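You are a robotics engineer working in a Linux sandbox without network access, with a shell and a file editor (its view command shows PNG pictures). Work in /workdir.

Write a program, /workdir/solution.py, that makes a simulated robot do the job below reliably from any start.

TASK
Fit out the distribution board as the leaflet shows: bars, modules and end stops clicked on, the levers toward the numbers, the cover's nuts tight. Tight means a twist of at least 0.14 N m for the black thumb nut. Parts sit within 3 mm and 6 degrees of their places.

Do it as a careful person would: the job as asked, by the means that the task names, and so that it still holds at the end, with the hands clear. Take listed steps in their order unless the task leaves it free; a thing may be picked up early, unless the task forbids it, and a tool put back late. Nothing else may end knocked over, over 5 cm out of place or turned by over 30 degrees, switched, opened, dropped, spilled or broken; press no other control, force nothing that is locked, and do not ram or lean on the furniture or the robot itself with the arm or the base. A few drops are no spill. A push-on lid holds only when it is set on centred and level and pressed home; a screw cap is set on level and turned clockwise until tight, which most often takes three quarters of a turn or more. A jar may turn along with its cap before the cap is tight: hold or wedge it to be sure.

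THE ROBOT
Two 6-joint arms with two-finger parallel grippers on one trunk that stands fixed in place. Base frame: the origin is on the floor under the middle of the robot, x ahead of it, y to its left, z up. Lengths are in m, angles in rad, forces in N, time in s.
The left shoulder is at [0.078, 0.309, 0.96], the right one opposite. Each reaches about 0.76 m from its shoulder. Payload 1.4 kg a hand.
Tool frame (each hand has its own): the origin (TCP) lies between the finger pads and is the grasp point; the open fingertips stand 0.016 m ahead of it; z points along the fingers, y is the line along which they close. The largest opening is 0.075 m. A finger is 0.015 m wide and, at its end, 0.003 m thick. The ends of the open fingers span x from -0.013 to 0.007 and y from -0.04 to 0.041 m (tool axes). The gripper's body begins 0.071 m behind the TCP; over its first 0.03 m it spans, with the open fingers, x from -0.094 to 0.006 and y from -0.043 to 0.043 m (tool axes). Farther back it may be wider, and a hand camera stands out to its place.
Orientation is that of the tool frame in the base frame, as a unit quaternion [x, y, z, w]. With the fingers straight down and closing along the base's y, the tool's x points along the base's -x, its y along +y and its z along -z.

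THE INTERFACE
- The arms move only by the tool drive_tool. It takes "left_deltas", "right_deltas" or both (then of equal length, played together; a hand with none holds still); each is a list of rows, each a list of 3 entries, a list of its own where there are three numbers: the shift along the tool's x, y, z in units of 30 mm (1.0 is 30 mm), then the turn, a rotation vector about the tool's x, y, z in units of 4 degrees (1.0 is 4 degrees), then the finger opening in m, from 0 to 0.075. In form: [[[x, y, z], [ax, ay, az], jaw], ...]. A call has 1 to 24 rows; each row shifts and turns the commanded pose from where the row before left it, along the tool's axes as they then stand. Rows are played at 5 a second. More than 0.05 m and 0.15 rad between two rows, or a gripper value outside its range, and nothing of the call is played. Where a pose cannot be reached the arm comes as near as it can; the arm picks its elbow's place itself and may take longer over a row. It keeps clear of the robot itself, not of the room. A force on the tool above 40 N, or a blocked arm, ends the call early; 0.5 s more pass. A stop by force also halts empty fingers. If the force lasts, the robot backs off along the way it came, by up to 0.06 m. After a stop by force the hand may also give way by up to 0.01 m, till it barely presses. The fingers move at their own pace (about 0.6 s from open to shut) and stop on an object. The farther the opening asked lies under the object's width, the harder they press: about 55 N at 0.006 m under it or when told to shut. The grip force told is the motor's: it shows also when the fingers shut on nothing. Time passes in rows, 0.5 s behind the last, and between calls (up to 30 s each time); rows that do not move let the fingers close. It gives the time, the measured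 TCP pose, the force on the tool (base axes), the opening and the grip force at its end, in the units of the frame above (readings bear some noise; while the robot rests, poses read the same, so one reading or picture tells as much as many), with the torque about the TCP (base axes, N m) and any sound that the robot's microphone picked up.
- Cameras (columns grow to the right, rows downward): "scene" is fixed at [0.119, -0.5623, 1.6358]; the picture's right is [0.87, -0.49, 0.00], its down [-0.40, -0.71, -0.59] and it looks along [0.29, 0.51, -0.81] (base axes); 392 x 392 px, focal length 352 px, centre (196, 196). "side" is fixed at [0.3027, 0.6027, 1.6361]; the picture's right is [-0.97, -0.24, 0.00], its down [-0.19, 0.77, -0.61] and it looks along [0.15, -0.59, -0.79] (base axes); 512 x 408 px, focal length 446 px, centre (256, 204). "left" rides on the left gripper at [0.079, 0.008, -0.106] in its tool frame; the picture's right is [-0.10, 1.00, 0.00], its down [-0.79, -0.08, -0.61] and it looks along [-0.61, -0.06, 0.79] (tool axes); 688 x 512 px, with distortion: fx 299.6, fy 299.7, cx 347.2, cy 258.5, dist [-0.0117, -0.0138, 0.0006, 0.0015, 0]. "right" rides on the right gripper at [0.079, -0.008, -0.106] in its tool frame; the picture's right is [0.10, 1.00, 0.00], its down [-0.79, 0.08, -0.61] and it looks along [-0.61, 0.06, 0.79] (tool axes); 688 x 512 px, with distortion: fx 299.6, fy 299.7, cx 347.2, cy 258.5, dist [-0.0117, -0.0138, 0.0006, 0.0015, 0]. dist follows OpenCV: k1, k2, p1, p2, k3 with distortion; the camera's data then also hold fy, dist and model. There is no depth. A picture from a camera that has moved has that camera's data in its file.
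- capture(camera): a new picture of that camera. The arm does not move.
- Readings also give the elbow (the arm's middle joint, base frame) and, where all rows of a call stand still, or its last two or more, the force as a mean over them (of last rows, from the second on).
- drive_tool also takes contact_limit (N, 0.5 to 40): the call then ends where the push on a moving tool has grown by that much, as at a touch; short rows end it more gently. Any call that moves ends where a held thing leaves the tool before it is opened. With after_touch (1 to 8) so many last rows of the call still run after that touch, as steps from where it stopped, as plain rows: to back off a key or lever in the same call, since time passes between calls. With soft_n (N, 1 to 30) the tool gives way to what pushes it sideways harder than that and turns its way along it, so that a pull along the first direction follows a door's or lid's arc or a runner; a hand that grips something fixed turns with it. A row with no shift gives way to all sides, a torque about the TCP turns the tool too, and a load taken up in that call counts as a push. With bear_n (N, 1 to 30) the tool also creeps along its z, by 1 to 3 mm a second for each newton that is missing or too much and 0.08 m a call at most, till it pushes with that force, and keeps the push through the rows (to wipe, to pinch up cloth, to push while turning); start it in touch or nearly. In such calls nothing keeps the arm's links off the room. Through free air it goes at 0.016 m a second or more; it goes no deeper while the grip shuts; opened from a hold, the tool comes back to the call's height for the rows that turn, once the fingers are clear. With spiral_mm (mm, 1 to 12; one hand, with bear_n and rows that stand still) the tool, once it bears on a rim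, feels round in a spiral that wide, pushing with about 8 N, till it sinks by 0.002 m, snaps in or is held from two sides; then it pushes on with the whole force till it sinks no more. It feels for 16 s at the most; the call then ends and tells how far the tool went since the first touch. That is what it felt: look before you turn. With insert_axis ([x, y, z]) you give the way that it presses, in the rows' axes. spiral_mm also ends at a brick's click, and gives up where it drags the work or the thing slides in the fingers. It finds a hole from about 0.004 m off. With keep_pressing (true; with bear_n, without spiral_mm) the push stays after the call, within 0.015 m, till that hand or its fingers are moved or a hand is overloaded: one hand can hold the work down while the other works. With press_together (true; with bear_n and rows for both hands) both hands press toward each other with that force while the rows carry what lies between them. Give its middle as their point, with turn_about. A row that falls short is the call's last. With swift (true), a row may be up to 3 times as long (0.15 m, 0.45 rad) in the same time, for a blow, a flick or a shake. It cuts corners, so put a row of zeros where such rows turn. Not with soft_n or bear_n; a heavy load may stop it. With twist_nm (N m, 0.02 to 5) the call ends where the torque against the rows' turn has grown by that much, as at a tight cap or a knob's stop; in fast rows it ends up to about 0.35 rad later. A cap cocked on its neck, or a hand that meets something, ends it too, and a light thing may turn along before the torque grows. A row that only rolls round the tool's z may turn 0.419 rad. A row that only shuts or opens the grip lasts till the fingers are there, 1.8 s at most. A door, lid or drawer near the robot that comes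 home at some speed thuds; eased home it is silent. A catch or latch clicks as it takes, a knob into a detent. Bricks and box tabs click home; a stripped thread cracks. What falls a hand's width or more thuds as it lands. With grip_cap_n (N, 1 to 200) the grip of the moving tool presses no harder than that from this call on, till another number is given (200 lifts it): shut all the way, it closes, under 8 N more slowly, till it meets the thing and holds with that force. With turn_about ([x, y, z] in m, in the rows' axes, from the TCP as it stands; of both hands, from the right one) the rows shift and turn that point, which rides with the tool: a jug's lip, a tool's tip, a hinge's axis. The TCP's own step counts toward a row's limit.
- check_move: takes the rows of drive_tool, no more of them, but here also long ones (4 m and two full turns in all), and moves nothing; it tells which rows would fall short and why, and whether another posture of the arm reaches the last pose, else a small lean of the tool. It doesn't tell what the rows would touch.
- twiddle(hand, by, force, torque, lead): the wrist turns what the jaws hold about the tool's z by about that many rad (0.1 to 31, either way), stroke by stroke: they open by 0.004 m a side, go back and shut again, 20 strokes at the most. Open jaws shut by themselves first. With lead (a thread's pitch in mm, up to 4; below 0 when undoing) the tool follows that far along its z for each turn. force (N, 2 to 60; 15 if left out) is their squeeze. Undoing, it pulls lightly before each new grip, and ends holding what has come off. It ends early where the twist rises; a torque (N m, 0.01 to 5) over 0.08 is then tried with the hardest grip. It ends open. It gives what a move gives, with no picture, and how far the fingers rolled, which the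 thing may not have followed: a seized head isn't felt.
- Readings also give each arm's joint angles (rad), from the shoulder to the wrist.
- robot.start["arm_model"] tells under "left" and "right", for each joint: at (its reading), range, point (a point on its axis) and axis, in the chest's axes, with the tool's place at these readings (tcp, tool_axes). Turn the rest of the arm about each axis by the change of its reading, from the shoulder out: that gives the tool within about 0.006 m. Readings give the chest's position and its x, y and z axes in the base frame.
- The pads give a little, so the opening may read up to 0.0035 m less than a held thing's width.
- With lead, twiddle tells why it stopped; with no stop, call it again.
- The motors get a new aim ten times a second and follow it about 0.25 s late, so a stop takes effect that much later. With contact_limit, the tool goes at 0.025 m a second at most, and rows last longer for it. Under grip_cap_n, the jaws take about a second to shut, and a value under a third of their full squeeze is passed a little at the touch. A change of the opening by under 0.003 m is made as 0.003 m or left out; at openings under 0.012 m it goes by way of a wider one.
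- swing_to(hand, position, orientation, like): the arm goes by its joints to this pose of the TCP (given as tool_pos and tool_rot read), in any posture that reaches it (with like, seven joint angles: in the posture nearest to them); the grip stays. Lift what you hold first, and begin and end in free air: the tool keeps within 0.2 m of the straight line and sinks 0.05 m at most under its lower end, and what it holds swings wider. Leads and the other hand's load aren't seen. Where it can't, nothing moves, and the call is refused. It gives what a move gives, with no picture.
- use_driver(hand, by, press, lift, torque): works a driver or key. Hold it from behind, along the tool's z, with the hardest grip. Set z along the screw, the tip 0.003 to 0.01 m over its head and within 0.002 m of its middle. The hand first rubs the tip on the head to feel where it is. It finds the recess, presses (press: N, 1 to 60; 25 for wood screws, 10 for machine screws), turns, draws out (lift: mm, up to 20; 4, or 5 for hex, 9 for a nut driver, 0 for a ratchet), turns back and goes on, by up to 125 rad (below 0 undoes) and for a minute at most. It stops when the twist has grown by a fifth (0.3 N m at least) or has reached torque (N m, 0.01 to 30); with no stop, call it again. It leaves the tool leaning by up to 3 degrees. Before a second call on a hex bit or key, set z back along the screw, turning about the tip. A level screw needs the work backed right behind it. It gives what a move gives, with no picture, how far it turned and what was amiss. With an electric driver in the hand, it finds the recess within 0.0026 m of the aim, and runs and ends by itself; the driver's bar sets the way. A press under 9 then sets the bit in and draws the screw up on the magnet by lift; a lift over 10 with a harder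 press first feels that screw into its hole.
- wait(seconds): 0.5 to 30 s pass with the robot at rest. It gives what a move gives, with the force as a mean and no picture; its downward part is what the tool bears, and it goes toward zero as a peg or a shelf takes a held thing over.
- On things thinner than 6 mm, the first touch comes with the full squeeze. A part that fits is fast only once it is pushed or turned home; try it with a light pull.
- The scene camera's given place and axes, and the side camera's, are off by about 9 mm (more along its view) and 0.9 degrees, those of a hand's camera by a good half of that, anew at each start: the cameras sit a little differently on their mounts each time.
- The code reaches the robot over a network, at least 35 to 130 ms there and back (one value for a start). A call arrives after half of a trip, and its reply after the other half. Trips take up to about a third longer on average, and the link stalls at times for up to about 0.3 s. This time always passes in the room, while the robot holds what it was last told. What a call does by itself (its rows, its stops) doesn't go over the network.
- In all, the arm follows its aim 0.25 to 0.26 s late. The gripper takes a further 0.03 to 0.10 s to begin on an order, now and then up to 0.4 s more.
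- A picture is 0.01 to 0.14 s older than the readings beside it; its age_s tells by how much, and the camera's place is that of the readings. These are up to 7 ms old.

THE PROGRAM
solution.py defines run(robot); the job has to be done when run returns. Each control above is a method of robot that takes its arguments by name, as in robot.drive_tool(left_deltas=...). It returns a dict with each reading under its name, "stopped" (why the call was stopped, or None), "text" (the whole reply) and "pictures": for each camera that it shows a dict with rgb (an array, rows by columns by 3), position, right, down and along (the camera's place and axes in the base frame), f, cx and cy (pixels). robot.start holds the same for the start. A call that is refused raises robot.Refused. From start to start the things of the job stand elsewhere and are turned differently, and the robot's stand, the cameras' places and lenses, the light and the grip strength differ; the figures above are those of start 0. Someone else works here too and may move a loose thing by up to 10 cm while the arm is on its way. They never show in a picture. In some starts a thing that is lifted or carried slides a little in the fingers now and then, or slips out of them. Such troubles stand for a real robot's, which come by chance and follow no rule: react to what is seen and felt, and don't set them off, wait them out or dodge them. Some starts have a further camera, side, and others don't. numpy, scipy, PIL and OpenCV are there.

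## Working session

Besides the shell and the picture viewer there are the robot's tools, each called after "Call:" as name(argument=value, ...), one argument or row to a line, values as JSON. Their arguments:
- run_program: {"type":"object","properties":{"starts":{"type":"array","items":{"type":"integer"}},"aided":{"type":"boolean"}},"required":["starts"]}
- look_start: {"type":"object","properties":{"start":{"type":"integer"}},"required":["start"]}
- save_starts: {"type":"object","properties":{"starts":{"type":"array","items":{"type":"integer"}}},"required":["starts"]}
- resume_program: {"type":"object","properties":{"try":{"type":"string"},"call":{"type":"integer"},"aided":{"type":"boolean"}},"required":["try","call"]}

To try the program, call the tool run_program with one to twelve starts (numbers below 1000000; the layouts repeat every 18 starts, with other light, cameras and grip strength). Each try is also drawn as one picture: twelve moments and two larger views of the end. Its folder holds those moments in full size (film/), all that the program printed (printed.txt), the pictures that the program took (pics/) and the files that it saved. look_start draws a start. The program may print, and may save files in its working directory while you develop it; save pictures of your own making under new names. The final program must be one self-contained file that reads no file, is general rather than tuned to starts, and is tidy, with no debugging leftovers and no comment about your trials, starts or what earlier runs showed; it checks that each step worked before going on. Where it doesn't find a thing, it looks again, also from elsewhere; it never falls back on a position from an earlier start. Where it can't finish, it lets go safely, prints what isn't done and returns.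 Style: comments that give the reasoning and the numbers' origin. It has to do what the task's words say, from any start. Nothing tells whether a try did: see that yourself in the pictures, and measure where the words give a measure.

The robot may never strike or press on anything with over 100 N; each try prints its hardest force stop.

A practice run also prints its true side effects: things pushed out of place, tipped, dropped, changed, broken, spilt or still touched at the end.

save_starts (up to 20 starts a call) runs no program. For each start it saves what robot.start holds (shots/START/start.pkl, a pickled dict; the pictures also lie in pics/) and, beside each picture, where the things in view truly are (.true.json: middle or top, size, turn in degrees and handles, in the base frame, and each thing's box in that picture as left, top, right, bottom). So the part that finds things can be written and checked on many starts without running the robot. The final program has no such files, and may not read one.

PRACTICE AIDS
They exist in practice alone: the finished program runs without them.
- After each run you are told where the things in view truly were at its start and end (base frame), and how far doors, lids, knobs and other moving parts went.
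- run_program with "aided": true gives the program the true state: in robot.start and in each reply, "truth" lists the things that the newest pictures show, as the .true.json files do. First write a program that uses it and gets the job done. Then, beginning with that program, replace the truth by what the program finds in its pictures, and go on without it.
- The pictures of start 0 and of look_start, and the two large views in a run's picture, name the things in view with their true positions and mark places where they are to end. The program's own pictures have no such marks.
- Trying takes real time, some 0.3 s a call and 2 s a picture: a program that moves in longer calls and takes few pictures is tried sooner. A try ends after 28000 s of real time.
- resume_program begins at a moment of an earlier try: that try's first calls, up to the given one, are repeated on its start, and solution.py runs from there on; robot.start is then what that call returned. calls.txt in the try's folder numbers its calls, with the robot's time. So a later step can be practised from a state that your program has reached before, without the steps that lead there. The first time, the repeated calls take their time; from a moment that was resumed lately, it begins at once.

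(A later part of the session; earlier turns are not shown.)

```bash
cd /workdir && cat src/h_things.py src/j_routes.py src/k_grasps.py src/m_seats.py
```

```text
# ---------------------------------------------------------------------------
# Kinds of things, and finding them on the table
# ---------------------------------------------------------------------------
HALF_TURN = pose(R=rz(math.pi))
UPRIGHT, ON_FLANK, ON_FACE = [np.eye(3)], [rx(90 * DEG), rx(-90 * DEG)], [ry(90 * DEG), ry(-90 * DEG)]


class Kind:
    """A shape, how many there are, the ways in which it comes to lie, and the turns that leave it the same."""

    def __init__(self, name, count, shape, rests, same=()):
        self.name, self.count, self.shape = name, count, shape
        self.same = [np.eye(4)] + list(same)
        self.rests = [self.resting(R) for R in rests]

    def resting(self, R):
        """Its pose when it lies in this way on the plane z = 0, with its middle over the origin."""
        middle = R @ self.shape.middle
        return pose((-middle[0], -middle[1], -(self.shape.corners @ R[2]).min()), R)


BASE_KIND = Kind("base", 1, BASE, UPRIGHT)
KINDS = {kind.name: kind for kind in (
    [Kind("cover", 1, COVER, UPRIGHT, [HALF_TURN])]
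    + [Kind(band + " breaker", BANDS[2:].count(band), make_module(18, band), UPRIGHT + ON_FLANK)
       for band in ("yellow", "blue", "red", "green")]
    + [Kind(band + " bar", 1, make_bar(band), UPRIGHT + ON_FACE[:1], [HALF_TURN]) for band in ("blue", "green")]
    + [Kind("main switch", 1, make_module(36, "red"), UPRIGHT + ON_FLANK),
       Kind("leakage breaker", 1, make_module(36, "black"), UPRIGHT + ON_FLANK),
       Kind("blank module", 1, make_module(18, None), UPRIGHT + ON_FLANK[:1], [HALF_TURN]),
       Kind("busbar", 1, BUSBAR, UPRIGHT + ON_FACE[:1], [HALF_TURN]),
       Kind("end stop", 2, STOP, UPRIGHT + ON_FLANK[:1], [HALF_TURN]),
       Kind("cable entry", 2, ENTRY, UPRIGHT + ON_FACE[:1], [HALF_TURN]),
       Kind("thumb nut", 2, NUT, UPRIGHT)])}


class Thing(Body):
    def __init__(self, kind, T):
        super().__init__(kind.shape, T)
        self.kind = kind
        self.fitted = False
        self.flat = True  # it lies on the bare table, which tells its height and tilt


def look_alikes(thing):
    """Other kinds and poses that would fill nearly the same outline."""
    shape = thing.shape
    if shape is BUSBAR:  # its pins repeat every 18 mm
        return [(thing.kind, thing.T @ pose((0, y * MM, 0))) for y in (-18, 18)]
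    if shape.high[2] > 0.072:  # a module with a lever: the other way round, or with another colour
        return [(kind, thing.T @ turn) for kind in KINDS.values() for turn in (np.eye(4), HALF_TURN)
                if np.allclose(kind.shape.high, shape.high) and (kind is not thing.kind or turn is HALF_TURN)]
    return []


def footprint(body):
    return cv2.convexHull(apply(body.T, body.shape.corners)[:, :2].astype(np.float32))[:, 0]


def overlap(a, b):
    """The share of the smaller footprint that lies in the other."""
    a, b = footprint(a) / MM, footprint(b) / MM
    return cv2.intersectConvexConvex(a, b)[0] / min(cv2.contourArea(a), cv2.contourArea(b))


class TableMap:
    """The colours that some views show at each place and height over the table, on a grid in the frame T.

    What the hands and the known bodies hide or explain is left out. Beside the table all counts as bare.
    """

    CELL, BORDER = 2 * MM, 30

    def __init__(self, views, T, low, high, known=()):
        self.views, self.T, self.low, self.layers = views, T, np.array(low) - self.BORDER * self.CELL, {}
        high = np.array(high) + self.BORDER * self.CELL
        self.places = np.moveaxis(np.mgrid[self.low[0]:high[0]:self.CELL, self.low[1]:high[1]:self.CELL], 0, -1)
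        self.beside = np.pad(np.zeros(np.array(self.places.shape[:2]) - 2 * self.BORDER, bool), self.BORDER, constant_values=True)
        self.free = [self.uncovered(view, known) for view in views]

    def uncovered(self, view, known):
        coarse = np.mgrid[2:view.size[1]:6, 2:view.size[0]:6][::-1]
        eye, rays = view.T[:3, 3], view.rays(coarse.reshape(2, -1).T)
        owner = cast(view.hand + list(known), eye, rays, shifted(TABLE, -9 * Z))[3]
        # The floor would pass for a dark thing, so beyond the table's edge only plain white counts.
        cell = (apply(inv(self.T), eye + rays * cast([], eye, rays, TABLE)[0][:, None])[:, :2] - self.low) / self.CELL
        on_table = ((cell > self.BORDER) & (cell < np.array(self.beside.shape) - self.BORDER)).all(1)
        free = (owner < 0) & (on_table | (colour_chances(view)[WHITE, coarse[1], coarse[0]].ravel() > 235))
        free = cv2.erode(free.reshape(coarse.shape[1:]).astype(np.uint8), np.ones((2, 2), np.uint8))
        return cv2.resize(free, tuple(view.size.tolist()), interpolation=cv2.INTER_NEAREST)

    def layer(self, level, family):
        """The mean chance (0 to 255) of a family at a height of so many cells. Wood counts if any view shows it."""
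        if (level, family) not in self.layers:
            shape = self.places.shape[:2]
            # Every fourth cell is projected and the rest filled in between.
            P = apply(self.T, np.insert(self.places[::4, ::4] + 1.5 * self.CELL, 2, level * self.CELL, axis=2))
            total, weights = np.zeros(shape, np.float32), np.full(shape, 1e-3, np.float32)
            for view, free in zip(self.views, self.free):
                ray = P - view.T[:3, 3]
                reach = np.linalg.norm(ray, axis=2)
                # Near and steep views are sharper and less often blocked.
                weight = (ray[..., 2] / reach) ** 2 * (0.3 / reach) * (ray @ view.T[:3, 2] > 0.5 * reach)
                fine = cv2.resize(np.dstack([view.project(P), weight]).astype(np.float32), None, fx=4, fy=4)[:shape[0], :shape[1]]
                uv = np.ascontiguousarray(fine[..., :2])
                weight = fine[..., 2] * cv2.remap(free, uv, None, cv2.INTER_NEAREST)
                seen = cv2.remap(colour_chances(view)[family], uv, None, cv2.INTER_LINEAR)
                total = np.maximum(total, seen * (weight > 0.05)) if family == WOOD else total + seen * weight
                weights += weight
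            total = np.where(self.beside | (weights < 0.05), 200, total) if family == WOOD else total / weights
            self.layers[level, family] = total.astype(np.uint8)
        return self.layers[level, family]

    def candidates(self, kind, rest, count, taken=(), angles=None):
        """The likeliest poses of a thing that lies in a given way: its top's colours, with wood all round."""
        body = Body(kind.shape, rest)
        corners = apply(rest, kind.shape.corners)
        half = corners.max(0)[:2]
        step = max(1.5 * MM, math.sqrt(4 * half[0] * half[1] / 400))
        xs, ys = (np.arange(-(h // step + 0.5), h // step + 1) * step for h in half + 5 * MM)
        xy = np.stack(np.meshgrid(xs, ys), -1).reshape(-1, 2)
        eye = 20 * Z
        rays = np.column_stack([xy, np.zeros(len(xy))]) - eye
        rays /= np.linalg.norm(rays, axis=1, keepdims=True)
        dist, paint, _, owner = cast([body], eye, rays, np.eye(4))
        level = np.round((eye[2] + dist * rays[:, 2]) / self.CELL).astype(int)
        family = FAMILY[paint]
        gap = kind.shape.depth(apply(inv(rest), np.column_stack([xy, np.full(len(xy), corners[:, 2].mean())])))
        use = np.where(owner == 0, True, gap > 2.5 * MM)
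        xy, level, family = xy[use], level[use], family[use]
        # Few heights, and at most 40 samples of a family, keep the search quick.
        for value in np.unique(level):
            if (level == value).sum() < 4:
                family[level == value] = -1
        rng = np.random.default_rng(0)
        groups = [rng.permutation(np.nonzero(family == f)[0]) for f in np.unique(family[family >= 0])]
        weights = np.array([len(group) ** 0.3 for group in groups])
        groups = [group[:40] for group in groups]

        # Only places near enough of its most telling colour, and outside the things found so far, are tried.
        key = max(set(family) - {WOOD, -1}, key=lambda f: (f > BLACK and f != BRASS, (family == f).sum()))
        mine = np.nonzero(family == key)[0]
        near = int(np.linalg.norm(xy[mine], axis=1).min() / self.CELL) + 3
        likely = cv2.blur(self.layer(int(np.median(level[mine])), key), (3, 3)) > 60
        likely = cv2.dilate(likely.astype(np.uint8), np.ones((2 * near + 1,) * 2, np.uint8))
        likely[self.beside] = 0
        for thing in taken:
            outline = footprint(Body(thing.shape, inv(self.T) @ thing.T))
            cv2.fillConvexPoly(likely, ((outline - self.low) / self.CELL).astype(np.int32)[:, ::-1], 0)
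        stride = 1 if kind.shape.radius < 0.025 else 2 if kind.shape.radius < 0.1 else 3
        cells = np.argwhere(likely[::stride, ::stride]) * stride
        if angles is None:
            whole = 2 * math.pi / (len(kind.same) if rest[2, 2] > 0.9 else 1)
            angles = np.arange(0, whole, min(15 * DEG, 6 * MM / norm(half))) if kind.shape is not NUT else np.zeros(1)
        columns = likely.shape[1]
        flat, scores = cells @ (columns, 1), np.ones((len(angles), len(cells)), np.float32)
        for angle, score in zip(angles, scores):
            shifts = np.round(xy @ rz(angle)[:2, :2].T / self.CELL).astype(int) @ (columns, 1)
            # A product over the families: each of them has to be there.
            for group, weight in zip(groups, weights / weights.sum()):
                total = sum(self.layer(level[i], family[i]).take(flat + shifts[i], mode="clip").astype(np.uint16) for i in group)
                score *= (0.02 + total / (255 * len(group))) ** weight
        found = []
        for _ in range(count if len(cells) else 0):
            here = np.linalg.norm(cells - cells[scores.max(0).argmax()], axis=1) * self.CELL < max(0.02, half.min())
            local, best = scores[:, here], scores.max()
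            # A nearly square thing may suit a place at several angles.
            for _ in range(3):
                a, k = np.unravel_index(local.argmax(), local.shape)
                if local[a, k] > max(0.25, 0.88 * best):
                    found.append((local[a, k], self.T @ pose((*self.places[tuple(cells[here][k])], 0), rz(angles[a])) @ rest))
                local[np.cos(angles - angles[a]) > 0.6] = 0
            scores[:, here] = 0
        return found


# ---------------------------------------------------------------------------
# Getting from one pose to another without touching anything
# ---------------------------------------------------------------------------
def height_of(bodies):
    """How far the lowest corner of some bodies is above the table."""
    return min((body.shape.corners @ body.T[2, :3]).min() + body.T[2, 3] for body in bodies) - TABLE_Z


def gap(bodies, obstacles, enough=0.03):
    return min(height_of(bodies), clearance(bodies, obstacles, enough))


def raised(arm, T, height):
    """The pose from which hand and load clear a height: straight up, and drawn in where the arm is too short."""
    T = shifted(T, max(0.0, height - height_of(arm.bodies(T))) * Z)
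    inward = unit((shoulder(arm.side) - T[:3, 3]) * (1, 1, 0))
    for pull in (0, 0.005, 0.01, 0.02, 0.04, 0.07, -0.02, -0.05):
        if arm.calibration.motors(arm.side, shifted(T, pull * inward))[1] > 0.03:
            return shifted(T, pull * inward)
    raise Trouble("the %s arm cannot rise there" % arm.name)


def swing(arm, a, b):
    """Joint angles on the way from a to b, a row apart, beginning and ending gently."""
    stack = forward(arm.side, a + np.outer(np.linspace(0, 1, 9), b - a))
    steps = np.array([twist_between(p, q) for p, q in zip(stack, stack[1:])])
    rows = 8 * max(np.linalg.norm(steps[:, :3], axis=1).max() / ROW_SHIFT, np.linalg.norm(steps[:, 3:], axis=1).max() / ROW_TURN)
    pace = np.concatenate([[0.5], np.ones(max(0, math.ceil(rows - 0.9))), [0.5]])
    return list(a + np.outer(np.cumsum(pace) / pace.sum(), b - a))


def route(arm, goal, obstacles, margin=0.012):
    """Joint angles for a way to the pose: directly if that is free, else up, across and down."""
    start, jaw = arm.tool(), max(arm.width, arm.jaw)
    ends = min(gap(arm.bodies(T, jaw), obstacles, margin) for T in (start, goal))

    def free(path, least):
        between = [q for a, b in zip(path, path[1:]) for q in ((a + b) / 2, b)]
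        return all(gap(arm.bodies(arm.calibration.tool(arm.side, q), jaw), obstacles, margin) >= least for q in between)

    path = swing(arm, arm.q, arm.motors(goal))
    if free([arm.q] + path, margin if len(path) > 2 else min(margin, max(ends - 1 * MM, 2 * MM))):
        return path
    for height in (0.05, 0.1, 0.13, 0.17, 0.22):
        try:
            over_start, over_goal = raised(arm, start, height), raised(arm, goal, height)
            up, down = arm.line(over_start, 0.02), arm.line(goal, 0.02, over_goal)
            across = swing(arm, up[-1], arm.motors(over_goal))
        except Trouble:
            continue
        if free(up[-1:] + across, margin) and free(up, min(margin, ends) - 2 * MM) and free(down, min(margin, ends) - 2 * MM):
            return up + across + down
    raise Trouble("no free way for the %s arm" % arm.name)


# ---------------------------------------------------------------------------
# Ways to hold each kind of thing
# ---------------------------------------------------------------------------
def grips_of(kind):
    """Pairs of faces to grip: the axis across them, their distance, and where the pads may go, with a cost (mm)."""
    half = kind.shape.high[1] / MM
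    if kind.shape.high[2] > 0.065:  # a module: by its nose, by a shoulder, or by its flanks
        offsets = (-3, 0, 3) if half < 10 else (-9, 0, 9)
        return [(X, 45, [((0, y, 58), abs(y) * 0.01) for y in offsets]),
                (Z, 46, [((x, y, 23), 0.3) for x in (-32, 32) for y in offsets[::2]]),
                (Y, 2 * half, [((x, 0, z), 0.2) for x, z in ((0, 55), (-28, 33), (28, 33))])]
    if kind.shape is STOP:
        return [(X, 48, [((0, y, z), abs(y) * 0.03) for y in (-3, 0, 3) for z in (22, 30)]),
                (Z, 35, [((0, y, 22.5), 0.3) for y in (-3, 3)]), (Y, 10, [((x, 0, 28), 0.1) for x in (-12, 0, 12)])]
    if kind.shape is ENTRY:
        return [(X, 14, [((0, y, 14), abs(y) * 0.02) for y in (-7, 0, 7)]), (Y, 32, [((0, 0, 14), 0.3)]), (Z, 22, [((0, 0, 11), 0.3)])]
    if kind.shape is NUT:
        return [(rz(a * DEG) @ X, 22, [((0, 0, 10), 0.0)]) for a in range(0, 180, 15)]
    if kind.shape is BUSBAR:
        return [(X, 6, [((0, y, 18), abs(y) * 0.01) for y in (-40, 0, 40)]),
                (Z, 20.4, [((x, y, 10.2), 0.1) for x in (-5, 5) for y in (-37, 0, 37)])]
    if kind.shape is COVER:
        return [(X, 6.2, [((x, y, 53), abs(y) * 0.02) for x in (-56.3, 56.3) for y in (-20, 0, 20)])]
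    return [(X, 12, [((0, y, 11), abs(y) * 0.01) for y in (-30, -15, 0, 15, 30)]),
            (Z, 21, [((x, y, 10.5), 0.1) for x in (-3, 3) for y in (-30, 0, 30)])]


class Grasps:
    """All grasps of a kind, as poses of the tool in the thing's frame: the hand swivels about the jaws' axis."""

    known = {}

    def __init__(self, kind):
        found, thing = [], [Body(kind.shape, np.eye(4))]
        for axis, width, places in grips_of(kind):
            first = -Z if abs(axis[2]) < 0.5 else -Y
            for angle in np.arange(-170, 181, 10) * DEG:
                along = rot(axis * angle) @ first
                for place, cost in places if along[2] < 0.5 else ():
                    for y in (axis, -axis):
                        T = pose(np.array(place) * MM, frame(y, along)) @ pose(-PAD)
                        if clearance(hand_at(1, T, (width + 5) * MM), thing, 3 * MM) > 2 * MM:
                            found.append((T, width * MM, cost))
        self.T, self.width, self.cost = map(np.array, zip(*found))

    @classmethod
    def of(cls, kind):
        key = tuple(kind.shape.high[:2]) + (kind.shape.high[2] > 0.065,)
        if key not in cls.known:
            cls.known[key] = cls(kind)
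        return cls.known[key]


# The leaflet's steps in their order: what goes where (mm, in the board's frame).
SEATS = ([("blue bar", (61, 62, 12.4)), ("green bar", (61, -62, 12.4)), ("cable entry", (-78, 60, 3.5)), ("cable entry", (-78, -60, 3.5)),
          ("main switch", (0, 90, FOOT)), ("leakage breaker", (0, 54, FOOT))]
         + [(band + " breaker", (0, 27 - 18 * k, FOOT)) for k, band in enumerate(BANDS[2:])]
         + [("blank module", (0, -99, FOOT)), ("end stop", (0, 115, FOOT)), ("end stop", (0, -115, FOOT)),
            ("busbar", (-36.5, -27, FOOT + 46 - 7.4)), ("cover", (0, 0, WALL_TOP)),
            ("thumb nut", (0, STUD_Y, 68)), ("thumb nut", (0, -STUD_Y, 68))])
```

```bash
cd /workdir && cat src/l_plan.py tmp/p.py tmp/t.py dev/build.py
```

```text
# ---------------------------------------------------------------------------
# Planning a thing's way to its seat. A thing may lie on its side, or where
# only one arm reaches, so it may have to be set down or handed over on the way.
# ---------------------------------------------------------------------------
JAW_ROOM = 12 * MM  # how much wider than the thing the jaws are when they come and go
RELEASE_ROOM = 6 * MM  # the same in the board, where there is less space
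SET_DOWN_COST, HAND_OVER_COST = 1.0, 1.2
MEETING = np.array([0.38, 0.0, TABLE_Z + 0.2])  # where the hands meet: high enough to clear the board with either


def hand_spheres(tools, widths):
    """A few balls (centres, radii) round each of a stack of hands, for a quick test of two hands against each other."""
    finger = np.array([(0, 3, 10, 5), (-7, 4, -3, 11), (-12, 6, -20, 17), (-20, 10, -40, 24)])
    body = [(x, y, -75, 36) for x in (-20, -70) for y in (-20, 20)] + [(-44, 0, -130, 45), (-44, 0, -185, 50), (85, 0, -120, 38)]
    balls = np.vstack([finger, finger * (1, -1, 1, 1), body]) * MM
    centres = balls[:, :3] + widths[:, None, None] / 2 * np.outer([1] * 4 + [-1] * 4 + [0] * len(body), Y)
    return np.einsum("nij,nkj->nki", tools[:, :3, :3], centres) + tools[:, None, :3, 3], balls[:, 3]


class Planner:
    """Shortest chains over holds (an arm with a grasp). Reach is tested for all at once, room only where it matters."""

    def __init__(self, scene, thing, doubt=0.0, without=()):
        self.scene, self.thing, self.arms = scene, thing, scene.arms
        self.obstacles = [other for other in scene.others(thing) if other not in without]
        self.holder = next((arm for arm in self.arms if arm.held is thing), None)
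        grasps = Grasps.of(thing.kind)
        self.G, self.width, cost = grasps.T, grasps.width, grasps.cost
        if self.holder:
            self.G, self.width = np.vstack([self.G, [inv(self.holder.grip)]]), np.append(self.width, self.holder.holding)
            cost = np.append(cost, 0.0)
        self.count = len(self.G)
        # After a failure some noise in the costs makes the next plan differ from the last.
        self.cost = np.tile(cost, 2) + doubt * np.random.default_rng().random(2 * self.count)
        if self.holder:
            self.cost[[self.count - 1, -1]] = np.inf

    def arm(self, hold):
        return self.arms[hold // self.count]

    def hand(self, hold, T, room=0.0, back=0.0):
        g = hold % self.count
        return hand_at(self.arm(hold).side, T @ self.G[g] @ pose(-back * Z), min(self.width[g] + room, WIDE_OPEN))

    def reach(self, T, tilt_cost, way_out, chosen=None):
        """The cost of each hold with the thing at each of a stack of poses. The hand has to get away by `way_out`
        too: straight up, or if that is negative back along its fingers."""
        chosen = np.arange(self.count) if chosen is None else chosen
        tools = T[None] @ self.G[chosen, None]
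        away = tools.copy()
        away[..., :3, 3] += way_out * (Z if way_out > 0 else tools[..., :3, 2])
        costs = np.full((2, self.count, len(T)), np.inf, np.float32)
        for cost, arm in zip(costs, self.arms):
            room = np.minimum(*(arm.calibration.rough_motors(arm.side, poses_)[1] for poses_ in (tools, away)))
            tilt = np.arccos(np.clip(-tools[..., 2, 2], -1, 1))
            cost[chosen] = np.where(room > 0.06, tilt_cost * tilt ** 2 + 4 * np.maximum(0, 0.45 - room) ** 2, np.inf)
            if way_out < 0:  # each wrist stays on its own side, and above the things on the table
                wrist = tools[..., :3, 3] + tools[..., :3, :3] @ WRIST
                cost[chosen] += np.where((arm.side * (wrist[..., 1] - MEETING[1]) > 0.06) & (wrist[..., 2] > MEETING[2]), 0, np.inf)
        return costs.reshape(2 * self.count, len(T))

    def crowding(self, hold, T, room, least):
        """A cost for the hand's nearness to other things; infinite under the least gap."""
        hand = self.hand(hold, T, room)
        if height_of(hand) < 0.8 * MM or height_of(hand[2:]) < 4 * MM:
            return np.inf
        free = clearance(hand, self.obstacles, 10 * MM)
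        return np.inf if free < least else 0.5 * (1 - free / (10 * MM)) ** 2

    def starts(self):
        if self.holder:
            return np.where(np.arange(2 * self.count) == (self.arms.index(self.holder) + 1) * self.count - 1, 0.0, np.inf)
        cost = self.cost + self.reach(self.thing.T[None], 0.3, 0.04)[:, 0]
        for hold in np.nonzero(np.isfinite(cost))[0]:
            cost[hold] += self.crowding(hold, self.thing.T, JAW_ROOM, 2 * MM)
        return cost

    def finishes(self, seat):
        """The cost of fitting the thing with each hold, and which of its like poses that is for."""
        targets = np.array([seat @ turn for turn in self.thing.kind.same])
        cost = self.reach(targets, 1.2, 0.04)
        if self.thing.shape is NUT:  # the wrist can only turn it about the fingers' axis
            cost[np.tile(self.G[:, 2, 2] > -0.99, 2)] = np.inf
        for hold, k in zip(*np.nonzero(np.isfinite(cost))):
            # The jaws' pads give by a millimetre, so a finger that laps onto a neighbour's face would catch on it.
            least = (0.3 if hold % self.count == self.count - 1 and self.holder else 1.5) * MM
            cost[hold, k] += 0.5 * self.crowding(hold, targets[k], -2 * MM, least) + 0.5 * self.crowding(hold, targets[k], RELEASE_ROOM, least)
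        return cost.min(1), targets[cost.argmin(1)]

    def free_places(self, count=24):
        """Spots on the bare table, spread out, with the distance from each to the nearest thing."""
        scene, board = self.scene, self.scene.base.T
        low, high = scene.table_low + 0.05, np.minimum(scene.table_high - 0.05, (0.2, 0.5))
        spots = np.mgrid[low[0]:high[0]:0.015, low[1]:high[1]:0.015].reshape(2, -1).T
        spots = apply(board, np.column_stack([spots, np.zeros(len(spots))]))
        outlines = [footprint(body) for body in self.obstacles]
        free = np.array([min(-cv2.pointPolygonTest(outline, (x, y), True) for outline in outlines) for x, y, _ in spots])
        near = np.minimum(*(np.linalg.norm((spots - shoulder(side))[:, :2], axis=1) for side in (1, -1)))
        worth = np.where((free > 0.025) & (near < 0.56), np.minimum(free, 0.08) - 0.05 * np.abs(spots[:, 1]), -1)
        places = []
        while len(places) < count and worth.max() > -1:
            k = worth.argmax()
            places.append((spots[k], free[k]))
            worth[np.linalg.norm(spots - spots[k], axis=1) < 0.045] = -1
        return places

    def set_downs(self):
        """Poses on the table, and the cost of each hold at each."""
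        kind, places, targets, costs = self.thing.kind, self.free_places(), [], []
        yaws = turns(2, np.arange(0, 360, 30) * DEG)
        for rest in kind.rests[kind.shape is BUSBAR:]:  # the busbar cannot stand on its pins
            above = [g for g in range(self.count) if height_of(self.hand(g, shifted(rest, TABLE_Z * Z), JAW_ROOM)) > 0.8 * MM]
            for spot, free in places if above else ():
                stack = poses(spot, yaws) @ rest
                stack = stack[[clearance([Body(kind.shape, T)], self.obstacles, 0.012) >= 0.012 for T in stack]]
                targets += list(stack)
                costs.append(self.reach(stack, 0.3, 0.04, np.array(above)) + np.float32(3 * max(0, 0.07 - free)))
        return targets, np.hstack(costs + [np.full((2 * self.count, 1), np.inf, np.float32)])

    def hand_overs(self):
        """For each pair of a left and a right grasp, the cost of holding the thing with both, and its pose then."""
        targets = poses(MEETING, Rotation.random(400, random_state=0).as_matrix()) @ pose(-self.thing.shape.middle)
        left, right = np.split(np.hstack([self.reach(part, 0.1, -0.04) for part in np.split(targets, 8)]), 2)
        centres, radii = hand_spheres(self.G, self.width + JAW_ROOM / 2)
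        costs, best = np.full((self.count, self.count), np.inf, np.float32), np.zeros((self.count, self.count), int)
        for g in range(self.count):
            free = (cdist(centres[g], centres.reshape(-1, 3)).reshape(len(radii), self.count, -1) - radii).min(2)
            free = (free - radii[:, None]).min(0)
            both = left[g] + right[free > 0]
            costs[g, free > 0] = both.min(1) + 0.3 * np.maximum(0, 1 - free[free > 0] / 0.015)
            best[g, free > 0] = both.argmin(1)
        return costs, best, targets

    def hands_fit(self, a, b):
        """Whether each of two hands can come and go along its fingers while the other holds the thing."""
        here = np.eye(4)
        return all(clearance(self.hand(moving, here, JAW_ROOM, back), self.hand(still, here), 5 * MM) > 4 * MM
                   and clearance(self.hand(moving, here, JAW_ROOM, back), [Body(self.thing.shape, here)], 3 * MM) > 2 * MM
                   for moving, still in ((a, b), (b, a)) for back in (0, 0.015, 0.035))

    def step(self, verb, hold, T):
        return Step(verb, self.arm(hold), T, self.G[hold % self.count], self.width[hold % self.count])

    def plan(self, seat, park=False):
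        """The cheapest steps to the seat and their cost. To park the thing, they begin by setting it down."""
        start, n = self.starts(), self.count
        finish, seats = self.finishes(seat)
        if not (np.isfinite(start).any() and np.isfinite(finish).any()):
            return [], np.inf
        first = [] if self.holder else ["pick"]
        hold = (start + finish).argmin()
        if start[hold] + finish[hold] < start.min() + finish.min() + SET_DOWN_COST and not park:
            return [self.step(verb, hold, self.thing.T) for verb in first] + [self.step("fit", hold, seats[hold])], (start + finish)[hold]
        places, on_table = self.set_downs()
        pairs, best, meetings = self.hand_overs()
        checked = set()
        for _ in range(600):
            # Costs after 0, 1, 2 and 3 changes of hold, with the way each was reached.
            levels, ways = [start], []
            for level in range(3):
                have = np.nonzero(np.isfinite(levels[-1]))[0]
                if not len(have) or (level == 2 and np.isfinite(levels[2] + finish).any()):
                    break
                put = levels[-1][have, None] + on_table[have]
                taken = on_table + put.min(0) + np.float32(SET_DOWN_COST)
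                given = np.vstack([pairs + levels[-1][n:], pairs.T + levels[-1][:n]]) + np.float32(HAND_OVER_COST)
                if park and level == 0:
                    given[:] = np.inf
                place, giver = taken.argmin(1), given.argmin(1) + n * (np.arange(2 * n) < n)
                by_table = taken.min(1) <= given.min(1)
                ways.append((np.where(by_table, have[put.argmin(0)][place], giver), np.where(by_table, place, -1)))
                levels.append(np.minimum(taken.min(1), given.min(1)) + self.cost)
            totals = np.array(levels) + finish
            totals[:int(park)] = np.inf
            level, hold = np.unravel_index(totals.argmin(), totals.shape)
            total, steps, sound = totals[level, hold], [self.step("fit", hold, seats[hold])], True
            if not np.isfinite(total):
                break
            for before, place in ways[:level][::-1]:
                before, place = before[hold], place[hold]
                if place >= 0:
                    steps = [self.step("set down", before, places[place]), self.step("pick", hold, places[place])] + steps
                    for key in {(before, place), (hold, place)} - checked:
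                        checked.add(key)
                        extra = self.crowding(key[0], places[place], JAW_ROOM, 5 * MM)
                        on_table[key] += extra
                        sound &= extra < 0.05
                else:
                    pair = min(before, hold), max(before, hold) - n
                    steps = [self.step("offer", before, meetings[best[pair]]), self.step("take", hold, meetings[best[pair]])] + steps
                    if not self.hands_fit(before, hold):
                        pairs[pair], sound = np.inf, False
                hold = before
            if sound:
                if DEBUG: print('   plan iterations', _)
                return [self.step(verb, hold, self.thing.T) for verb in first] + steps, total
        return [], np.inf


Step = namedtuple("Step", "verb arm T grasp width")
exec(open('dev/replay.py').read())
def layout(s):
    sc,views=load(s); sc.calibration.x,sc.calibration.P,sc.calibration.seen_at,Ts=pickle.load(open(f'tmp/cal{s}.pkl','rb')); sc.follow_board()
    lay=pickle.load(open(f'tmp/layout{s}.pkl','rb'))
    for n,T,flat in lay[:-1]: sc.things.append(Thing(KINDS[n],sc.base.T@T)); sc.things[-1].flat=flat
    sc.table_low=np.array([-.205,-.38]); sc.table_high=np.array([.38,.6])
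    sc.fixtures=[Body(REST,sc.base.T@pose((-.135,0,0))),Body(Shape([Solid([(x,dy,z) for x,z in((297,0),(405,310),(480,0)) for dy in(-240,240)],'unknown')],8),sc.base.T)]
    return sc
def show(steps):
    return ' '.join('%s%s%d/%d'%(x.verb[:2],x.arm.name[0].upper(),round(np.degrees(np.arccos(np.clip(-(x.T@x.grasp)[2,2],-1,1)))),round(x.width/MM)) for x in steps)
if __name__=='__main__':
  DEBUG=len(sys.argv)==2
  for s in map(int,sys.argv[1:]):
    sc=layout(s); out=[]; t0=time.time()
    bb=[t for t in sc.things if t.kind.name=='busbar'][0]
    if overlap(bb,sc.base)>0.5:
        steps,c=Planner(sc,bb).plan(sc.base.T@pose((-.0365,-.027,.0446)),park=True); out.append('park: %s %.1f'%(show(steps),c))
        if steps: bb.T=steps[1].T
        else: sc.things.remove(bb)
    for name,p in SEATS:
        S=sc.base.T@pose(np.array(p)*MM); t1=time.time()
        c=[t for t in sc.things if t.kind.name==name and not t.fitted]
        if not c: out.append(name+' absent'); continue
        t=min(c,key=lambda t:-np.sign(p[1])*t.middle()[1] if 'breaker' not in name else -t.middle()[1])
        P=Planner(sc,t); steps,c=P.plan(S)
        txt='%s: %s %.1f'%(name[:2]+name[-3:],show(steps),c)
        if not steps: txt+=' FAIL start %d finish %d at %s'%(np.isfinite(P.starts()).sum(),np.isfinite(P.finishes(S)[0]).sum(),t.middle()[:2])
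        if DEBUG: print(txt,'%.1fs'%(time.time()-t1))
        if not steps or len(steps)>2 or c>1: out.append(txt)
        t.T=S; t.fitted=True
    print(s,'%.0fs'%(time.time()-t0),' | '.join(out),flush=True)
exec(open('dev/replay.py').read())
import json
DEBUG=len(sys.argv)==2
for s in map(int,sys.argv[1:]):
    sc,views=ready(s); t=time.time()
    sc.find_fixtures(views); sc.find_things(views)
    print(s,'%.0fs'%(time.time()-t),' '.join('%s%s:%.2f'%(x.kind.name[:2]+x.kind.name[-3:],'' if x.T[2,2]>.9 else '_',x.score) for x in sc.things if x.score<1.35),'MISSING',[k.name for k in KINDS.values() if sc.missing(k)],sc.table_low,(inv(sc.base.T)@sc.fixtures[0].T)[:2,3]*1e3)
    tr=json.load(open(f'shots/{s}/pics/000_scene.true.json'))['things']; C=np.array([x['centre'] for x in tr]); M=np.array([x.middle() for x in sc.things])
    j=np.linalg.norm(C[:,None]-M,axis=2).argmin(1); A=cv2.estimateAffinePartial2D(M[j,:2].astype('f4')*1e3,C[:,:2].astype('f4')*1e3,ransacReprojThreshold=5)[0]
    err=np.c_[M[j,:2]*1e3@A[:,:2].T+A[:,2]-C[:,:2]*1e3,(M[j,2]-C[:,2])*1e3]
    print('   scale %.3f'%norm(A[0,:2]),[(x['name'],sc.things[k].kind.name,e.round(1)) for x,k,e in zip(tr,j,err) if norm(e)>2.5 or sc.things[k].kind.name.split()[-1] not in x['name'] or ('band' in x['name'] and x['name'][:3]!=sc.things[k].kind.name[:3])])
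    print('   flips',[(x['name'],x['yaw']) for x,k in zip(tr,j) if x['tilt']==0 and 'band' in x['name'] and math.cos(heading(sc.things[k].T)-(x['yaw']+90)*DEG)<.9]) if any(x['tilt']==0 and 'band' in x['name'] and math.cos(heading(sc.things[k].T)-(x['yaw']+90)*DEG)<.9 for x,k in zip(tr,j)) else 0
    wide=[x for x in sc.things if x.kind.name in('main switch','leakage breaker')]
    cv2.imwrite(f'tmp/wide{s}.png',grid([cv2.copyMakeBorder(i,0,160-i.shape[0],0,180-i.shape[1],0) for w in wide for i in [overlay(v,[w],sc.others(w),TABLE,size=(179,159),pad=8,label='%d %s'%(s,w.kind.name[:4])) for v in sc.best_views(views,w,2)]],4))
    bb=[x for x in sc.things if x.kind.name=='busbar'][0]
    cv2.imwrite(f'tmp/bb{s}.png',np.hstack([cv2.copyMakeBorder(i,0,200-i.shape[0],0,480-i.shape[1],0) for i in [overlay(v,[bb],sc.others(bb),TABLE,size=(479,199),pad=8,label=str(s)) for v in sc.best_views(views,bb,2)]]))
    pickle.dump([(x.kind.name,inv(sc.base.T)@x.T,x.flat) for x in sc.things]+[sc.base.T],open(f'tmp/layout{s}.pkl','wb'))
"""concatenate src into dev/lib.py (with dev helpers) and import it"""
import glob,sys,os,importlib.util
def source(): return ''.join(open(f).read() for f in sorted(glob.glob('/workdir/src/[a-y]_*.py')))
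def load():
    import types
    m=types.ModuleType('lib'); sys.modules['lib']=m
    for f in ('dv','xp'): exec(compile(open('/workdir/dev/%s.py'%f).read(),'/workdir/dev/%s.py'%f,'exec'),m.__dict__)
    return m
```

```bash
cd /workdir && cat src/i_scene.py src/f_calibration.py
```

```text
# ---------------------------------------------------------------------------
# What is known of the scene, and how pictures improve it
# ---------------------------------------------------------------------------
def calibrate_camera(arm, shots):
    """Where the camera truly sits on the hand, from the outlines of the fingers at some openings."""
    along, pivot = arm.mount[:3, 2], arm.mount[:3, 3]
    doubt = spread(4.5, 0.4)
    doubt[:3, :3] += np.outer(along, along) * (6 * MM) ** 2
    backdrop, T = pose((0, 0, 0.6), DOWN), arm.mount
    for _ in range(2):
        T, covariance, scores = pose(T[:3, 3], arm.mount[:3, :3]), doubt, []
        for picture, jaw in shots:
            found = fit(View(picture, T), fingers_at(FINGERS, np.eye(4), jaw), [Body(PALMS[arm.side], np.eye(4))],
                        backdrop, pivot, covariance + spread(0.1, 0.01))
            T, covariance = inv(found.move) @ T, found.covariance
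            scores.append(found.score)
    if np.median(scores) < 0.5:
        raise Trouble("the %s camera does not show its fingers clearly" % arm.name)
    arm.mount = T


def pose_doubt(thing, shift, turn):
    """The covariance of a loose thing's pose, from so many mm and degrees in the ways in which it is free."""
    return spread((shift, shift, 0.01), (0.01, 0.01, turn)) if thing.flat else spread(shift, 1.5 * turn)


class Scene:
    def __init__(self, calibration, arms):
        self.calibration, self.arms = calibration, arms
        self.base = Thing(BASE_KIND, calibration.board())
        self.fixtures = []  # the busbar's stand and the leaflet
        self.table_low, self.table_high = np.array([-0.3, -0.6]), np.array([0.38, 0.6])  # in the board's frame
        self.things = []

    def view(self, arm, picture=None):
        """A new picture of a hand's camera."""
        view = View(picture or arm.picture(), None)
        view.arm, view.q, view.jaw = arm, arm.q, arm.width
        view.other_q, view.other_jaw = arm.other.q, arm.other.width
        self.place_camera(view)
        return view

    def place_camera(self, view):
        arm = view.arm
        tool, other = self.calibration.tool(arm.side, view.q), self.calibration.tool(-arm.side, view.other_q)
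        view.T = tool @ arm.mount
        view.hand = (fingers_at(FINGER_MASKS, tool, view.jaw) + fingers_at(FINGER_MASKS, other, view.other_jaw)
                     + [Body(PALMS[arm.side], tool), Body(PALMS[-arm.side], other)])

    def board_parts(self):
        return [self.base] + [thing for thing in self.things if thing.fitted]

    def follow_board(self):
        move = self.calibration.board() @ inv(self.base.T)
        for thing in self.board_parts():
            thing.T = move @ thing.T

    def anchor(self, view):
        """Learn the arm's errors and the board's place from the base and the parts fitted to it."""
        calibration, pivot = self.calibration, self.base.T[:3, 3]
        calibration.move_to(view.arm.side, view.q)
        self.place_camera(view)
        H = calibration.board_sensitivity(pivot) - calibration.sensitivity(view.arm.side, view.q, pivot)
        prior = H @ calibration.P @ H.T + spread(0.1, 0.02)
        found = fit(view, self.board_parts(), [t for t in self.things if not t.fitted], TABLE, pivot, prior, True)
        if found.score > 0.45 and found.count > 60:
            calibration.learn(H, prior, found.twist, found.covariance)
            self.follow_board()
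            self.place_camera(view)
        return found

    def sight_base(self, view, guesses, doubt):
        """The best fit of the base from some guesses of its pose, as a sighting for the calibration; or None."""
        fits = [(fit(view, [Body(BASE, T)], [], TABLE, T[:3, 3], spread(20, 5), True, search=doubt), T) for T in guesses]
        fits = [(found.score, found, T) for found, T in fits if found.count > 120 and found.score > 0.52]
        if fits:
            _, found, T = max(fits, key=lambda entry: entry[0])
            return view.arm.side, view.q, view.arm.mount @ inv(view.T) @ found.move @ T, found.covariance
        return None

    def calibrate(self, views):
        """Find the base in the survey's views, and from that the errors of both arms."""
        sightings = {}
        for view in views:
            self.place_camera(view)
            if any(seen.arm is view.arm for seen in sightings):
                # The slots in the rail repeat every 18 mm, so a fit can catch one slot off.
                guesses = [self.base.T @ pose((0, dy * MM, 0)) for dy in (0, 18, -18)]
            else:
                table = TableMap([view], TABLE, (0.3, -0.45), (0.75, 0.45))
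                guesses = [T for _, T in table.candidates(BASE_KIND, BASE_KIND.rests[0], 4, angles=np.arange(-24, 25, 3) * DEG)]
            sighting = self.sight_base(view, guesses, spread((8, 8, 10), 1.5))
            if sighting:
                sightings[view] = sighting
                self.calibration.refit(sightings.values())
                self.follow_board()
        if len({view.arm for view in sightings}) < 2:
            raise Trouble("the base is not seen by both hands")
        for view in views:
            self.place_camera(view)
        again = [self.sight_base(view, [self.base.T], spread(3, 0.5)) for view in views]
        self.calibration.refit([sighting for sighting in again if sighting])
        self.follow_board()
        self.calibration.fix_board()

    def others(self, thing):
        return [other for other in [self.base] + self.fixtures + self.things if other is not thing]

    def best_views(self, views, thing, count):
        """The views that show a thing largest and least hidden."""
        others, ranked = self.others(thing), []
        points = apply(thing.T, thing.shape.points[::max(1, len(thing.shape.points) // 25)])
        for view in views:
            rays = points - view.T[:3, 3]
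            reach = np.linalg.norm(rays, axis=1)
            rays /= reach[:, None]
            shown = view.inside(view.project(points), 6) & (rays @ view.T[:3, 2] > 0.4)
            if shown.mean() > 0.5:
                shown &= cast(others + view.hand, view.T[:3, 3], rays, TABLE)[0] > reach - 3 * MM
                ranked.append((shown.mean() ** 2 / reach.mean(), view))
        return [view for worth, view in sorted(ranked, key=lambda entry: -entry[0])[:count] if worth > 0.4]

    def try_pose(self, views, kind, T, flat=True):
        """Refine a guess in the best views. Gives the thing and a score: edges plus colours, 2 at the most."""
        thing = Thing(kind, T)
        thing.flat = flat
        views, others = self.best_views(views, thing, 3), self.others(None)
        doubt, scores = pose_doubt(thing, 4, min(8.0, 0.35 / kind.shape.radius)), [(0.0, 1e-3)]
        for view in views + views[:1] * (not flat):
            pivot = thing.middle()
            prior = doubt + spread(1.2, 0.3)
            found = fit(view, [thing], others, TABLE, pivot, prior)
            colours, shown = colour_match(view, Body(kind.shape, found.move @ thing.T), others)
            scores.append((found.score + colours, shown + 0.05))
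            if found.score > 0.4:
                gain = doubt @ np.linalg.inv(prior)
                thing.T = twisted(thing.T, gain @ found.twist, pivot)
                doubt = doubt - gain @ (prior - found.covariance) @ gain.T + pose_doubt(thing, 0.5, 0.5)
        scores, weights = np.transpose(scores)
        return thing, float(scores @ weights / weights.sum())

    def try_propped(self, views, thing):
        """A thing that lies on the base or the stand is higher than on the table, and may lean: try some ways."""
        long_axis = thing.T[:3, np.argmax(thing.shape.high - thing.shape.low)]
        tried = []
        for lean in (0, 25, -25):
            T = twisted(thing.T, np.concatenate([3 * MM * Z, long_axis * lean * DEG]), thing.middle())
            while clearance([Body(thing.shape, T)], [self.base] + self.fixtures[:1]) < -2 * MM:
                T = shifted(T, 2 * MM * Z)
            tried.append(self.try_pose(views, thing.kind, T, False))
        return max(tried, key=lambda entry: entry[1])

    def missing(self, kind):
        return kind.count - sum(thing.kind is kind for thing in self.things)

    def search(self, views, kinds, rests=slice(None), in_base=False, enough=1.2):
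        """Add the missing things of some kinds. Kinds that look alike compete for each place."""
        if not any(self.missing(kind) for kind in kinds):
            return
        taken, tried = self.things + self.fixtures[1:] + [self.base] * (not in_base), []
        table = TableMap(views, self.base.T, self.table_low, self.table_high, taken)
        for kind in kinds:
            for rest in kind.rests[rests] if self.missing(kind) else ():
                guesses = table.candidates(kind, rest, self.missing(kind) + 2, taken)
                for score, T in guesses:
                    if score > 0.55 * guesses[0][0]:
                        tried.append(self.try_pose(views, kind, T))
                        if clearance(tried[-1][:1], [self.base] + self.fixtures[:1]) < -1 * MM and in_base:
                            tried[-1] = self.try_propped(views, tried[-1][0])
                        if DEBUG: print(kind.name, int(round(rest[2,1]+2*rest[2,0])), '%.2f %.2f' % (score, tried[-1][1]), tried[-1][0].middle(), tried[-1][0].T[2,:3])
        for thing, score in sorted(tried, key=lambda entry: -entry[1]):
            if score > enough and self.missing(thing.kind) and all(overlap(thing, other) < 0.3 for other in self.things):
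                self.things.append(thing)
                thing.score = score
                self.reconsider(views, thing)

    def agreement(self, views, body, others):
        """How well edges and colours agree with a body that is already in place, 2 at the most."""
        scores = [fit(view, [body], others, TABLE, body.middle(), spread(1.0, 0.5)).score + colour_match(view, body, others)[0]
                  for view in views]
        return sum(scores) / max(len(scores), 1)

    def reconsider(self, views, thing):
        """Change a thing for a look-alike that suits the views better. Gives whether it changed."""
        views, others = self.best_views(views, thing, 6), self.others(thing)
        best, change = self.agreement(views, thing, others) + 0.03, None
        for kind, T in look_alikes(thing):
            if kind is thing.kind or self.missing(kind) or any(t.kind is kind and not t.fitted for t in self.things):
                score = self.agreement(views, Body(kind.shape, T), others)
                if score > best:
                    best, change = score, (kind, T)
        if change:
            if DEBUG: print('   reconsidered', thing.kind.name, change[0].name, best)
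            kind, thing.T = change
            if kind is not thing.kind and not self.missing(kind):
                twin = next(t for t in self.things if t.kind is kind and not t.fitted)
                twin.kind, twin.shape = thing.kind, thing.shape
            thing.kind, thing.shape = kind, kind.shape
        return bool(change)

    def find_fixtures(self, views):
        """The table's edges, the leaflet behind the board, and the stand in front of it."""
        table = TableMap(views, self.base.T, self.table_low, self.table_high)
        wood = table.layer(0, WOOD) > 210
        xs, ys = table.places[:, 0, 0], table.places[0, :, 1]
        rows, columns = xs[wood.mean(1) > 0.2], ys[wood.mean(0) > 0.15]
        self.table_low, self.table_high = np.array([rows[0], columns[0]]), np.array([rows[-1], columns[-1]])
        # The leaflet is 0.4 m wide and leans back by 20 degrees from a line 0.3 m behind the board's middle.
        bare = np.convolve(wood[(xs > 0.31) & (xs < 0.34)].mean(0), np.ones(int(0.4 / table.CELL)), "same")
        y = ys[np.where(np.abs(ys) < 0.1, bare, np.inf).argmin()] / MM
        leaflet = Shape([Solid([(x, y + dy, z) for x, z in ((297, 0), (405, 310), (480, 0)) for dy in (-220, 220)], "unknown")], 8)
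        stand = Body(REST, self.base.T @ pose((-0.135, 0, 0)))
        for view in self.best_views(views, stand, 2):
            found = fit(view, [stand], [self.base], TABLE, stand.middle(), spread((3, 3, 0.3), (0.1, 0.1, 2)))
            if found.score > 0.4:
                stand.T = found.move @ stand.T
        self.fixtures = [stand, Body(leaflet, self.base.T)]

    def find_things(self, views):
        """Look for all that is missing, first in the ways in which each thing usually lies."""
        breakers = [KINDS[band + " breaker"] for band in ("yellow", "blue", "red", "green")]
        self.search(views, [KINDS["cover"]])
        self.search(views, breakers, slice(1))
        self.search(views, [KINDS["busbar"]], in_base=True, enough=1.0)
        for names in (("blue bar", "green bar"), ("main switch", "leakage breaker", "blank module"),
                      ("end stop", "cable entry", "thumb nut")):
            self.search(views, [KINDS[name] for name in names])
        self.search(views, list(KINDS.values()), enough=1.0)

    def locate(self, view, thing, shift=3.0, turn=4.0):
        """Measure a loose thing anew; it may be so many mm and degrees from where it is believed. Gives its score."""
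        calibration, pivot, others = self.calibration, thing.middle(), self.others(thing)
        H = -calibration.sensitivity(view.arm.side, view.q, pivot)
        doubt = pose_doubt(thing, shift, turn)
        prior = H @ calibration.P @ H.T + doubt + spread(0.1, 0.05)
        found = fit(view, [thing], others, TABLE, pivot, prior)
        colours, shown = colour_match(view, Body(thing.shape, found.move @ thing.T), others)
        if found.score > 0.4 and found.score + colours > 0.9:
            calibration.learn(H, prior, found.twist, found.covariance)
            thing.T = twisted(thing.T, doubt @ np.linalg.solve(prior, found.twist), pivot)
            self.follow_board()
            self.place_camera(view)
        if DEBUG: print('   locate', thing.kind.name, 'edges %.2f/%d colours %.2f shown %.2f' % (found.score, found.count, colours, shown), found.twist[:3] / MM, found.twist[3:] / DEG)
        return found.score + colours

    def locate_held(self, view, shift=2.5, turn=4.0):
        """Measure how the thing sits in the hand. The flat jaws leave it little freedom but to slide and swivel."""
        arm = view.arm
        thing, tool = arm.held, self.calibration.tool(arm.side, view.q)
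        thing.T = tool @ arm.grip
        pivot, others = thing.middle(), self.others(thing)
        axes = np.kron(np.eye(2), tool[:3, :3])
        prior = axes @ spread((shift, 0.5, shift), (0.35 * turn, turn, 0.35 * turn)) @ axes.T
        found = fit(view, [thing], others, TABLE, pivot, moved_covariance(prior, apply(tool, PAD), pivot))
        colours, shown = colour_match(view, Body(thing.shape, found.move @ thing.T), others)
        if found.score > 0.4:
            # Only its apparent size tells its distance, and bevelled edges make that 0.3 mm unsure. So a change of
            # distance is believed as far as the thing is seen to have slid across the picture too.
            ray, twist = pivot - view.T[:3, 3], found.twist.copy()
            along = (twist[:3] @ unit(ray)) * unit(ray)
            unsure, slid = 0.3 * MM * norm(ray) / thing.shape.radius, norm(twist[:3] - along) + 0.3 * MM
            twist[:3] -= along * unsure ** 2 / (unsure ** 2 + slid ** 2)
            thing.T = twisted(thing.T, twist, pivot)
            arm.grip = inv(tool) @ thing.T
            if DEBUG: print('   held', thing.kind.name, 'edges %.2f/%d colours %.2f shown %.2f' % (found.score, found.count, colours, shown), twist[:3] @ tool[:3, :3] / MM, twist[3:] @ tool[:3, :3] / DEG, 'along %.1f' % (along @ unit(ray) / MM))
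        return found.score + colours


# ---------------------------------------------------------------------------
# Where the hands truly are. The motors' readings are off by degrees, so a
# Kalman filter learns each arm's errors, and the board's place, from pictures.
# ---------------------------------------------------------------------------
class Calibration:
    # For each arm: joint zeros (6), sag of three joints under the hand's weight (3), the twist of the shoulder (6)
    # and of the tool (6), and a remainder (6) that holds only near the posture in which it was seen.
    ARM_SPREAD = np.concatenate([[0.035] * 6, [0.04, 0.06, 0.08], [4 * MM] * 3, [0.012] * 3, [1.5 * MM] * 3, [0.01] * 3,
                                 [0.7 * MM] * 3, [0.003] * 3])
    PART = {1: slice(3, 30), -1: slice(30, 57)}
    REMAINDER_REACH = 0.5  # rad of joint travel over which the remainder fades

    def __init__(self):
        # The state begins with the board's x, y and heading: somewhere in front of the robot, facing it.
        self.x = np.concatenate([[0.5], np.zeros(56)])
        self.P = np.diag(np.concatenate([[0.08, 0.15, 0.2], self.ARM_SPREAD, self.ARM_SPREAD]) ** 2)
        self.first_x, self.first_P = self.x.copy(), self.P.copy()
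        self.seen_at = {1: np.zeros(6), -1: np.zeros(6)}

    def board(self):
        return pose((self.x[0], self.x[1], TABLE_Z), rz(self.x[2]))

    def zeros(self, side):
        """The usual gap between the motors' readings and the true angles: zeros, and sag at a middling reach."""
        x = self.x[self.PART[side]]
        return x[:6] + np.concatenate([[0], x[6:9] * (0.4, 0.25, 0.03), [0, 0]])

    def fading(self, side, q):
        return math.exp(-0.5 * (norm(q - self.seen_at[side]) / self.REMAINDER_REACH) ** 2)

    def tool(self, side, q, x=None):
        """The true pose of the tool at these motor angles."""
        x = self.x[self.PART[side]] if x is None else x
        T, points, axes = chain(side, q)
        levers = np.cross(axes[1:4], apply(T, (-0.04, 0, -0.11)) - points[1:4]) @ -Z
        T = forward(side, q + x[:6] + np.concatenate([[0], x[6:9] * levers, [0, 0]]))
        T = twisted(T, x[9:15], shoulder(side)) @ pose(x[15:18], rot(x[18:21]))
        return twisted(T, x[21:] * self.fading(side, q))

    def rough_motors(self, side, T):
        """Motor angles and room for a stack of true poses, good to a few millimetres."""
        stand = twisted(np.eye(4), self.x[self.PART[side]][9:15], shoulder(side))
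        return inverse(side, inv(stand) @ T, self.zeros(side))

    def motors(self, side, T):
        """The motor angles that put the tool truly there, and the room left to the limits."""
        aim = T
        for _ in range(4):
            q, room = self.rough_motors(side, aim)
            miss = T @ inv(self.tool(side, q))
            if room < -0.1 or norm(apply(miss, T[:3, 3]) - T[:3, 3]) < 0.02 * MM:
                break
            aim = miss @ aim
        return q, room

    def move_to(self, side, q):
        """Let the remainder fade before a picture from a new posture is used."""
        keep, last = self.fading(side, q), np.arange(57)[self.PART[side]][21:]
        self.x[last] *= keep
        self.P[last] *= keep
        self.P[:, last] *= keep
        self.P[last, last] += (1 - keep ** 2) * self.ARM_SPREAD[21:] ** 2 + (0.1 * self.ARM_SPREAD[21:]) ** 2
        self.seen_at[side] = q

    def sensitivity(self, side, q, pivot):
        """How the hand twists about the pivot with each unknown."""
        x = self.x[self.PART[side]]
        T = self.tool(side, q)
        H = np.zeros((6, 57))
        H[:, self.PART[side]] = np.array([twist_between(T, self.tool(side, q, x + 1e-6 * e)) for e in np.eye(27)]).T / 1e-6
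        H[:3] -= skew(pivot - T[:3, 3]) @ H[3:]
        return H

    def board_sensitivity(self, pivot):
        H = np.zeros((6, 57))
        H[0, 0] = H[1, 1] = H[5, 2] = 1
        H[:3, 2] = cross(Z, pivot - self.board()[:3, 3])
        return H

    def learn(self, H, prior, twist, covariance):
        """Take over what a fit found, which began from the prior H P H' plus the doubt about the thing itself."""
        gain = self.P @ H.T @ np.linalg.inv(prior)
        self.x += gain @ twist
        self.P -= gain @ (prior - covariance) @ gain.T
        self.P = (self.P + self.P.T) / 2

    def refit(self, sightings):
        """Begin afresh from sightings of the board: (side, motor angles, its pose in the tool frame, covariance).

        While the errors are still degrees, the filter's straight-line updates mislead it; solving for all at once does not.
        """
        remainders = np.r_[24:30, 51:57]
        self.x[remainders] = 0
        for _ in range(4):
            A = np.linalg.inv(self.first_P)
            b = A @ (self.first_x - self.x)
            pivot = self.board()[:3, 3]
            for side, q, seen, covariance in sightings:
                self.seen_at[side] = q
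                H = self.board_sensitivity(pivot) - self.sensitivity(side, q, pivot)
                local = H[:, remainders]
                W = np.linalg.inv(covariance + local @ self.first_P[np.ix_(remainders, remainders)] @ local.T)
                H[:, remainders] = 0
                miss = twist_between(self.board(), self.tool(side, q) @ seen)
                A, b = A + H.T @ W @ H, b + H.T @ W @ miss
            self.P = np.linalg.inv(A)
            self.x += self.P @ b

    def fix_board(self):
        """From now on places count from where the board is believed to stand; the doubt passes to the arms."""
        self.P -= self.P[:, :3] @ np.linalg.solve(self.P[:3, :3], self.P[:3])
```

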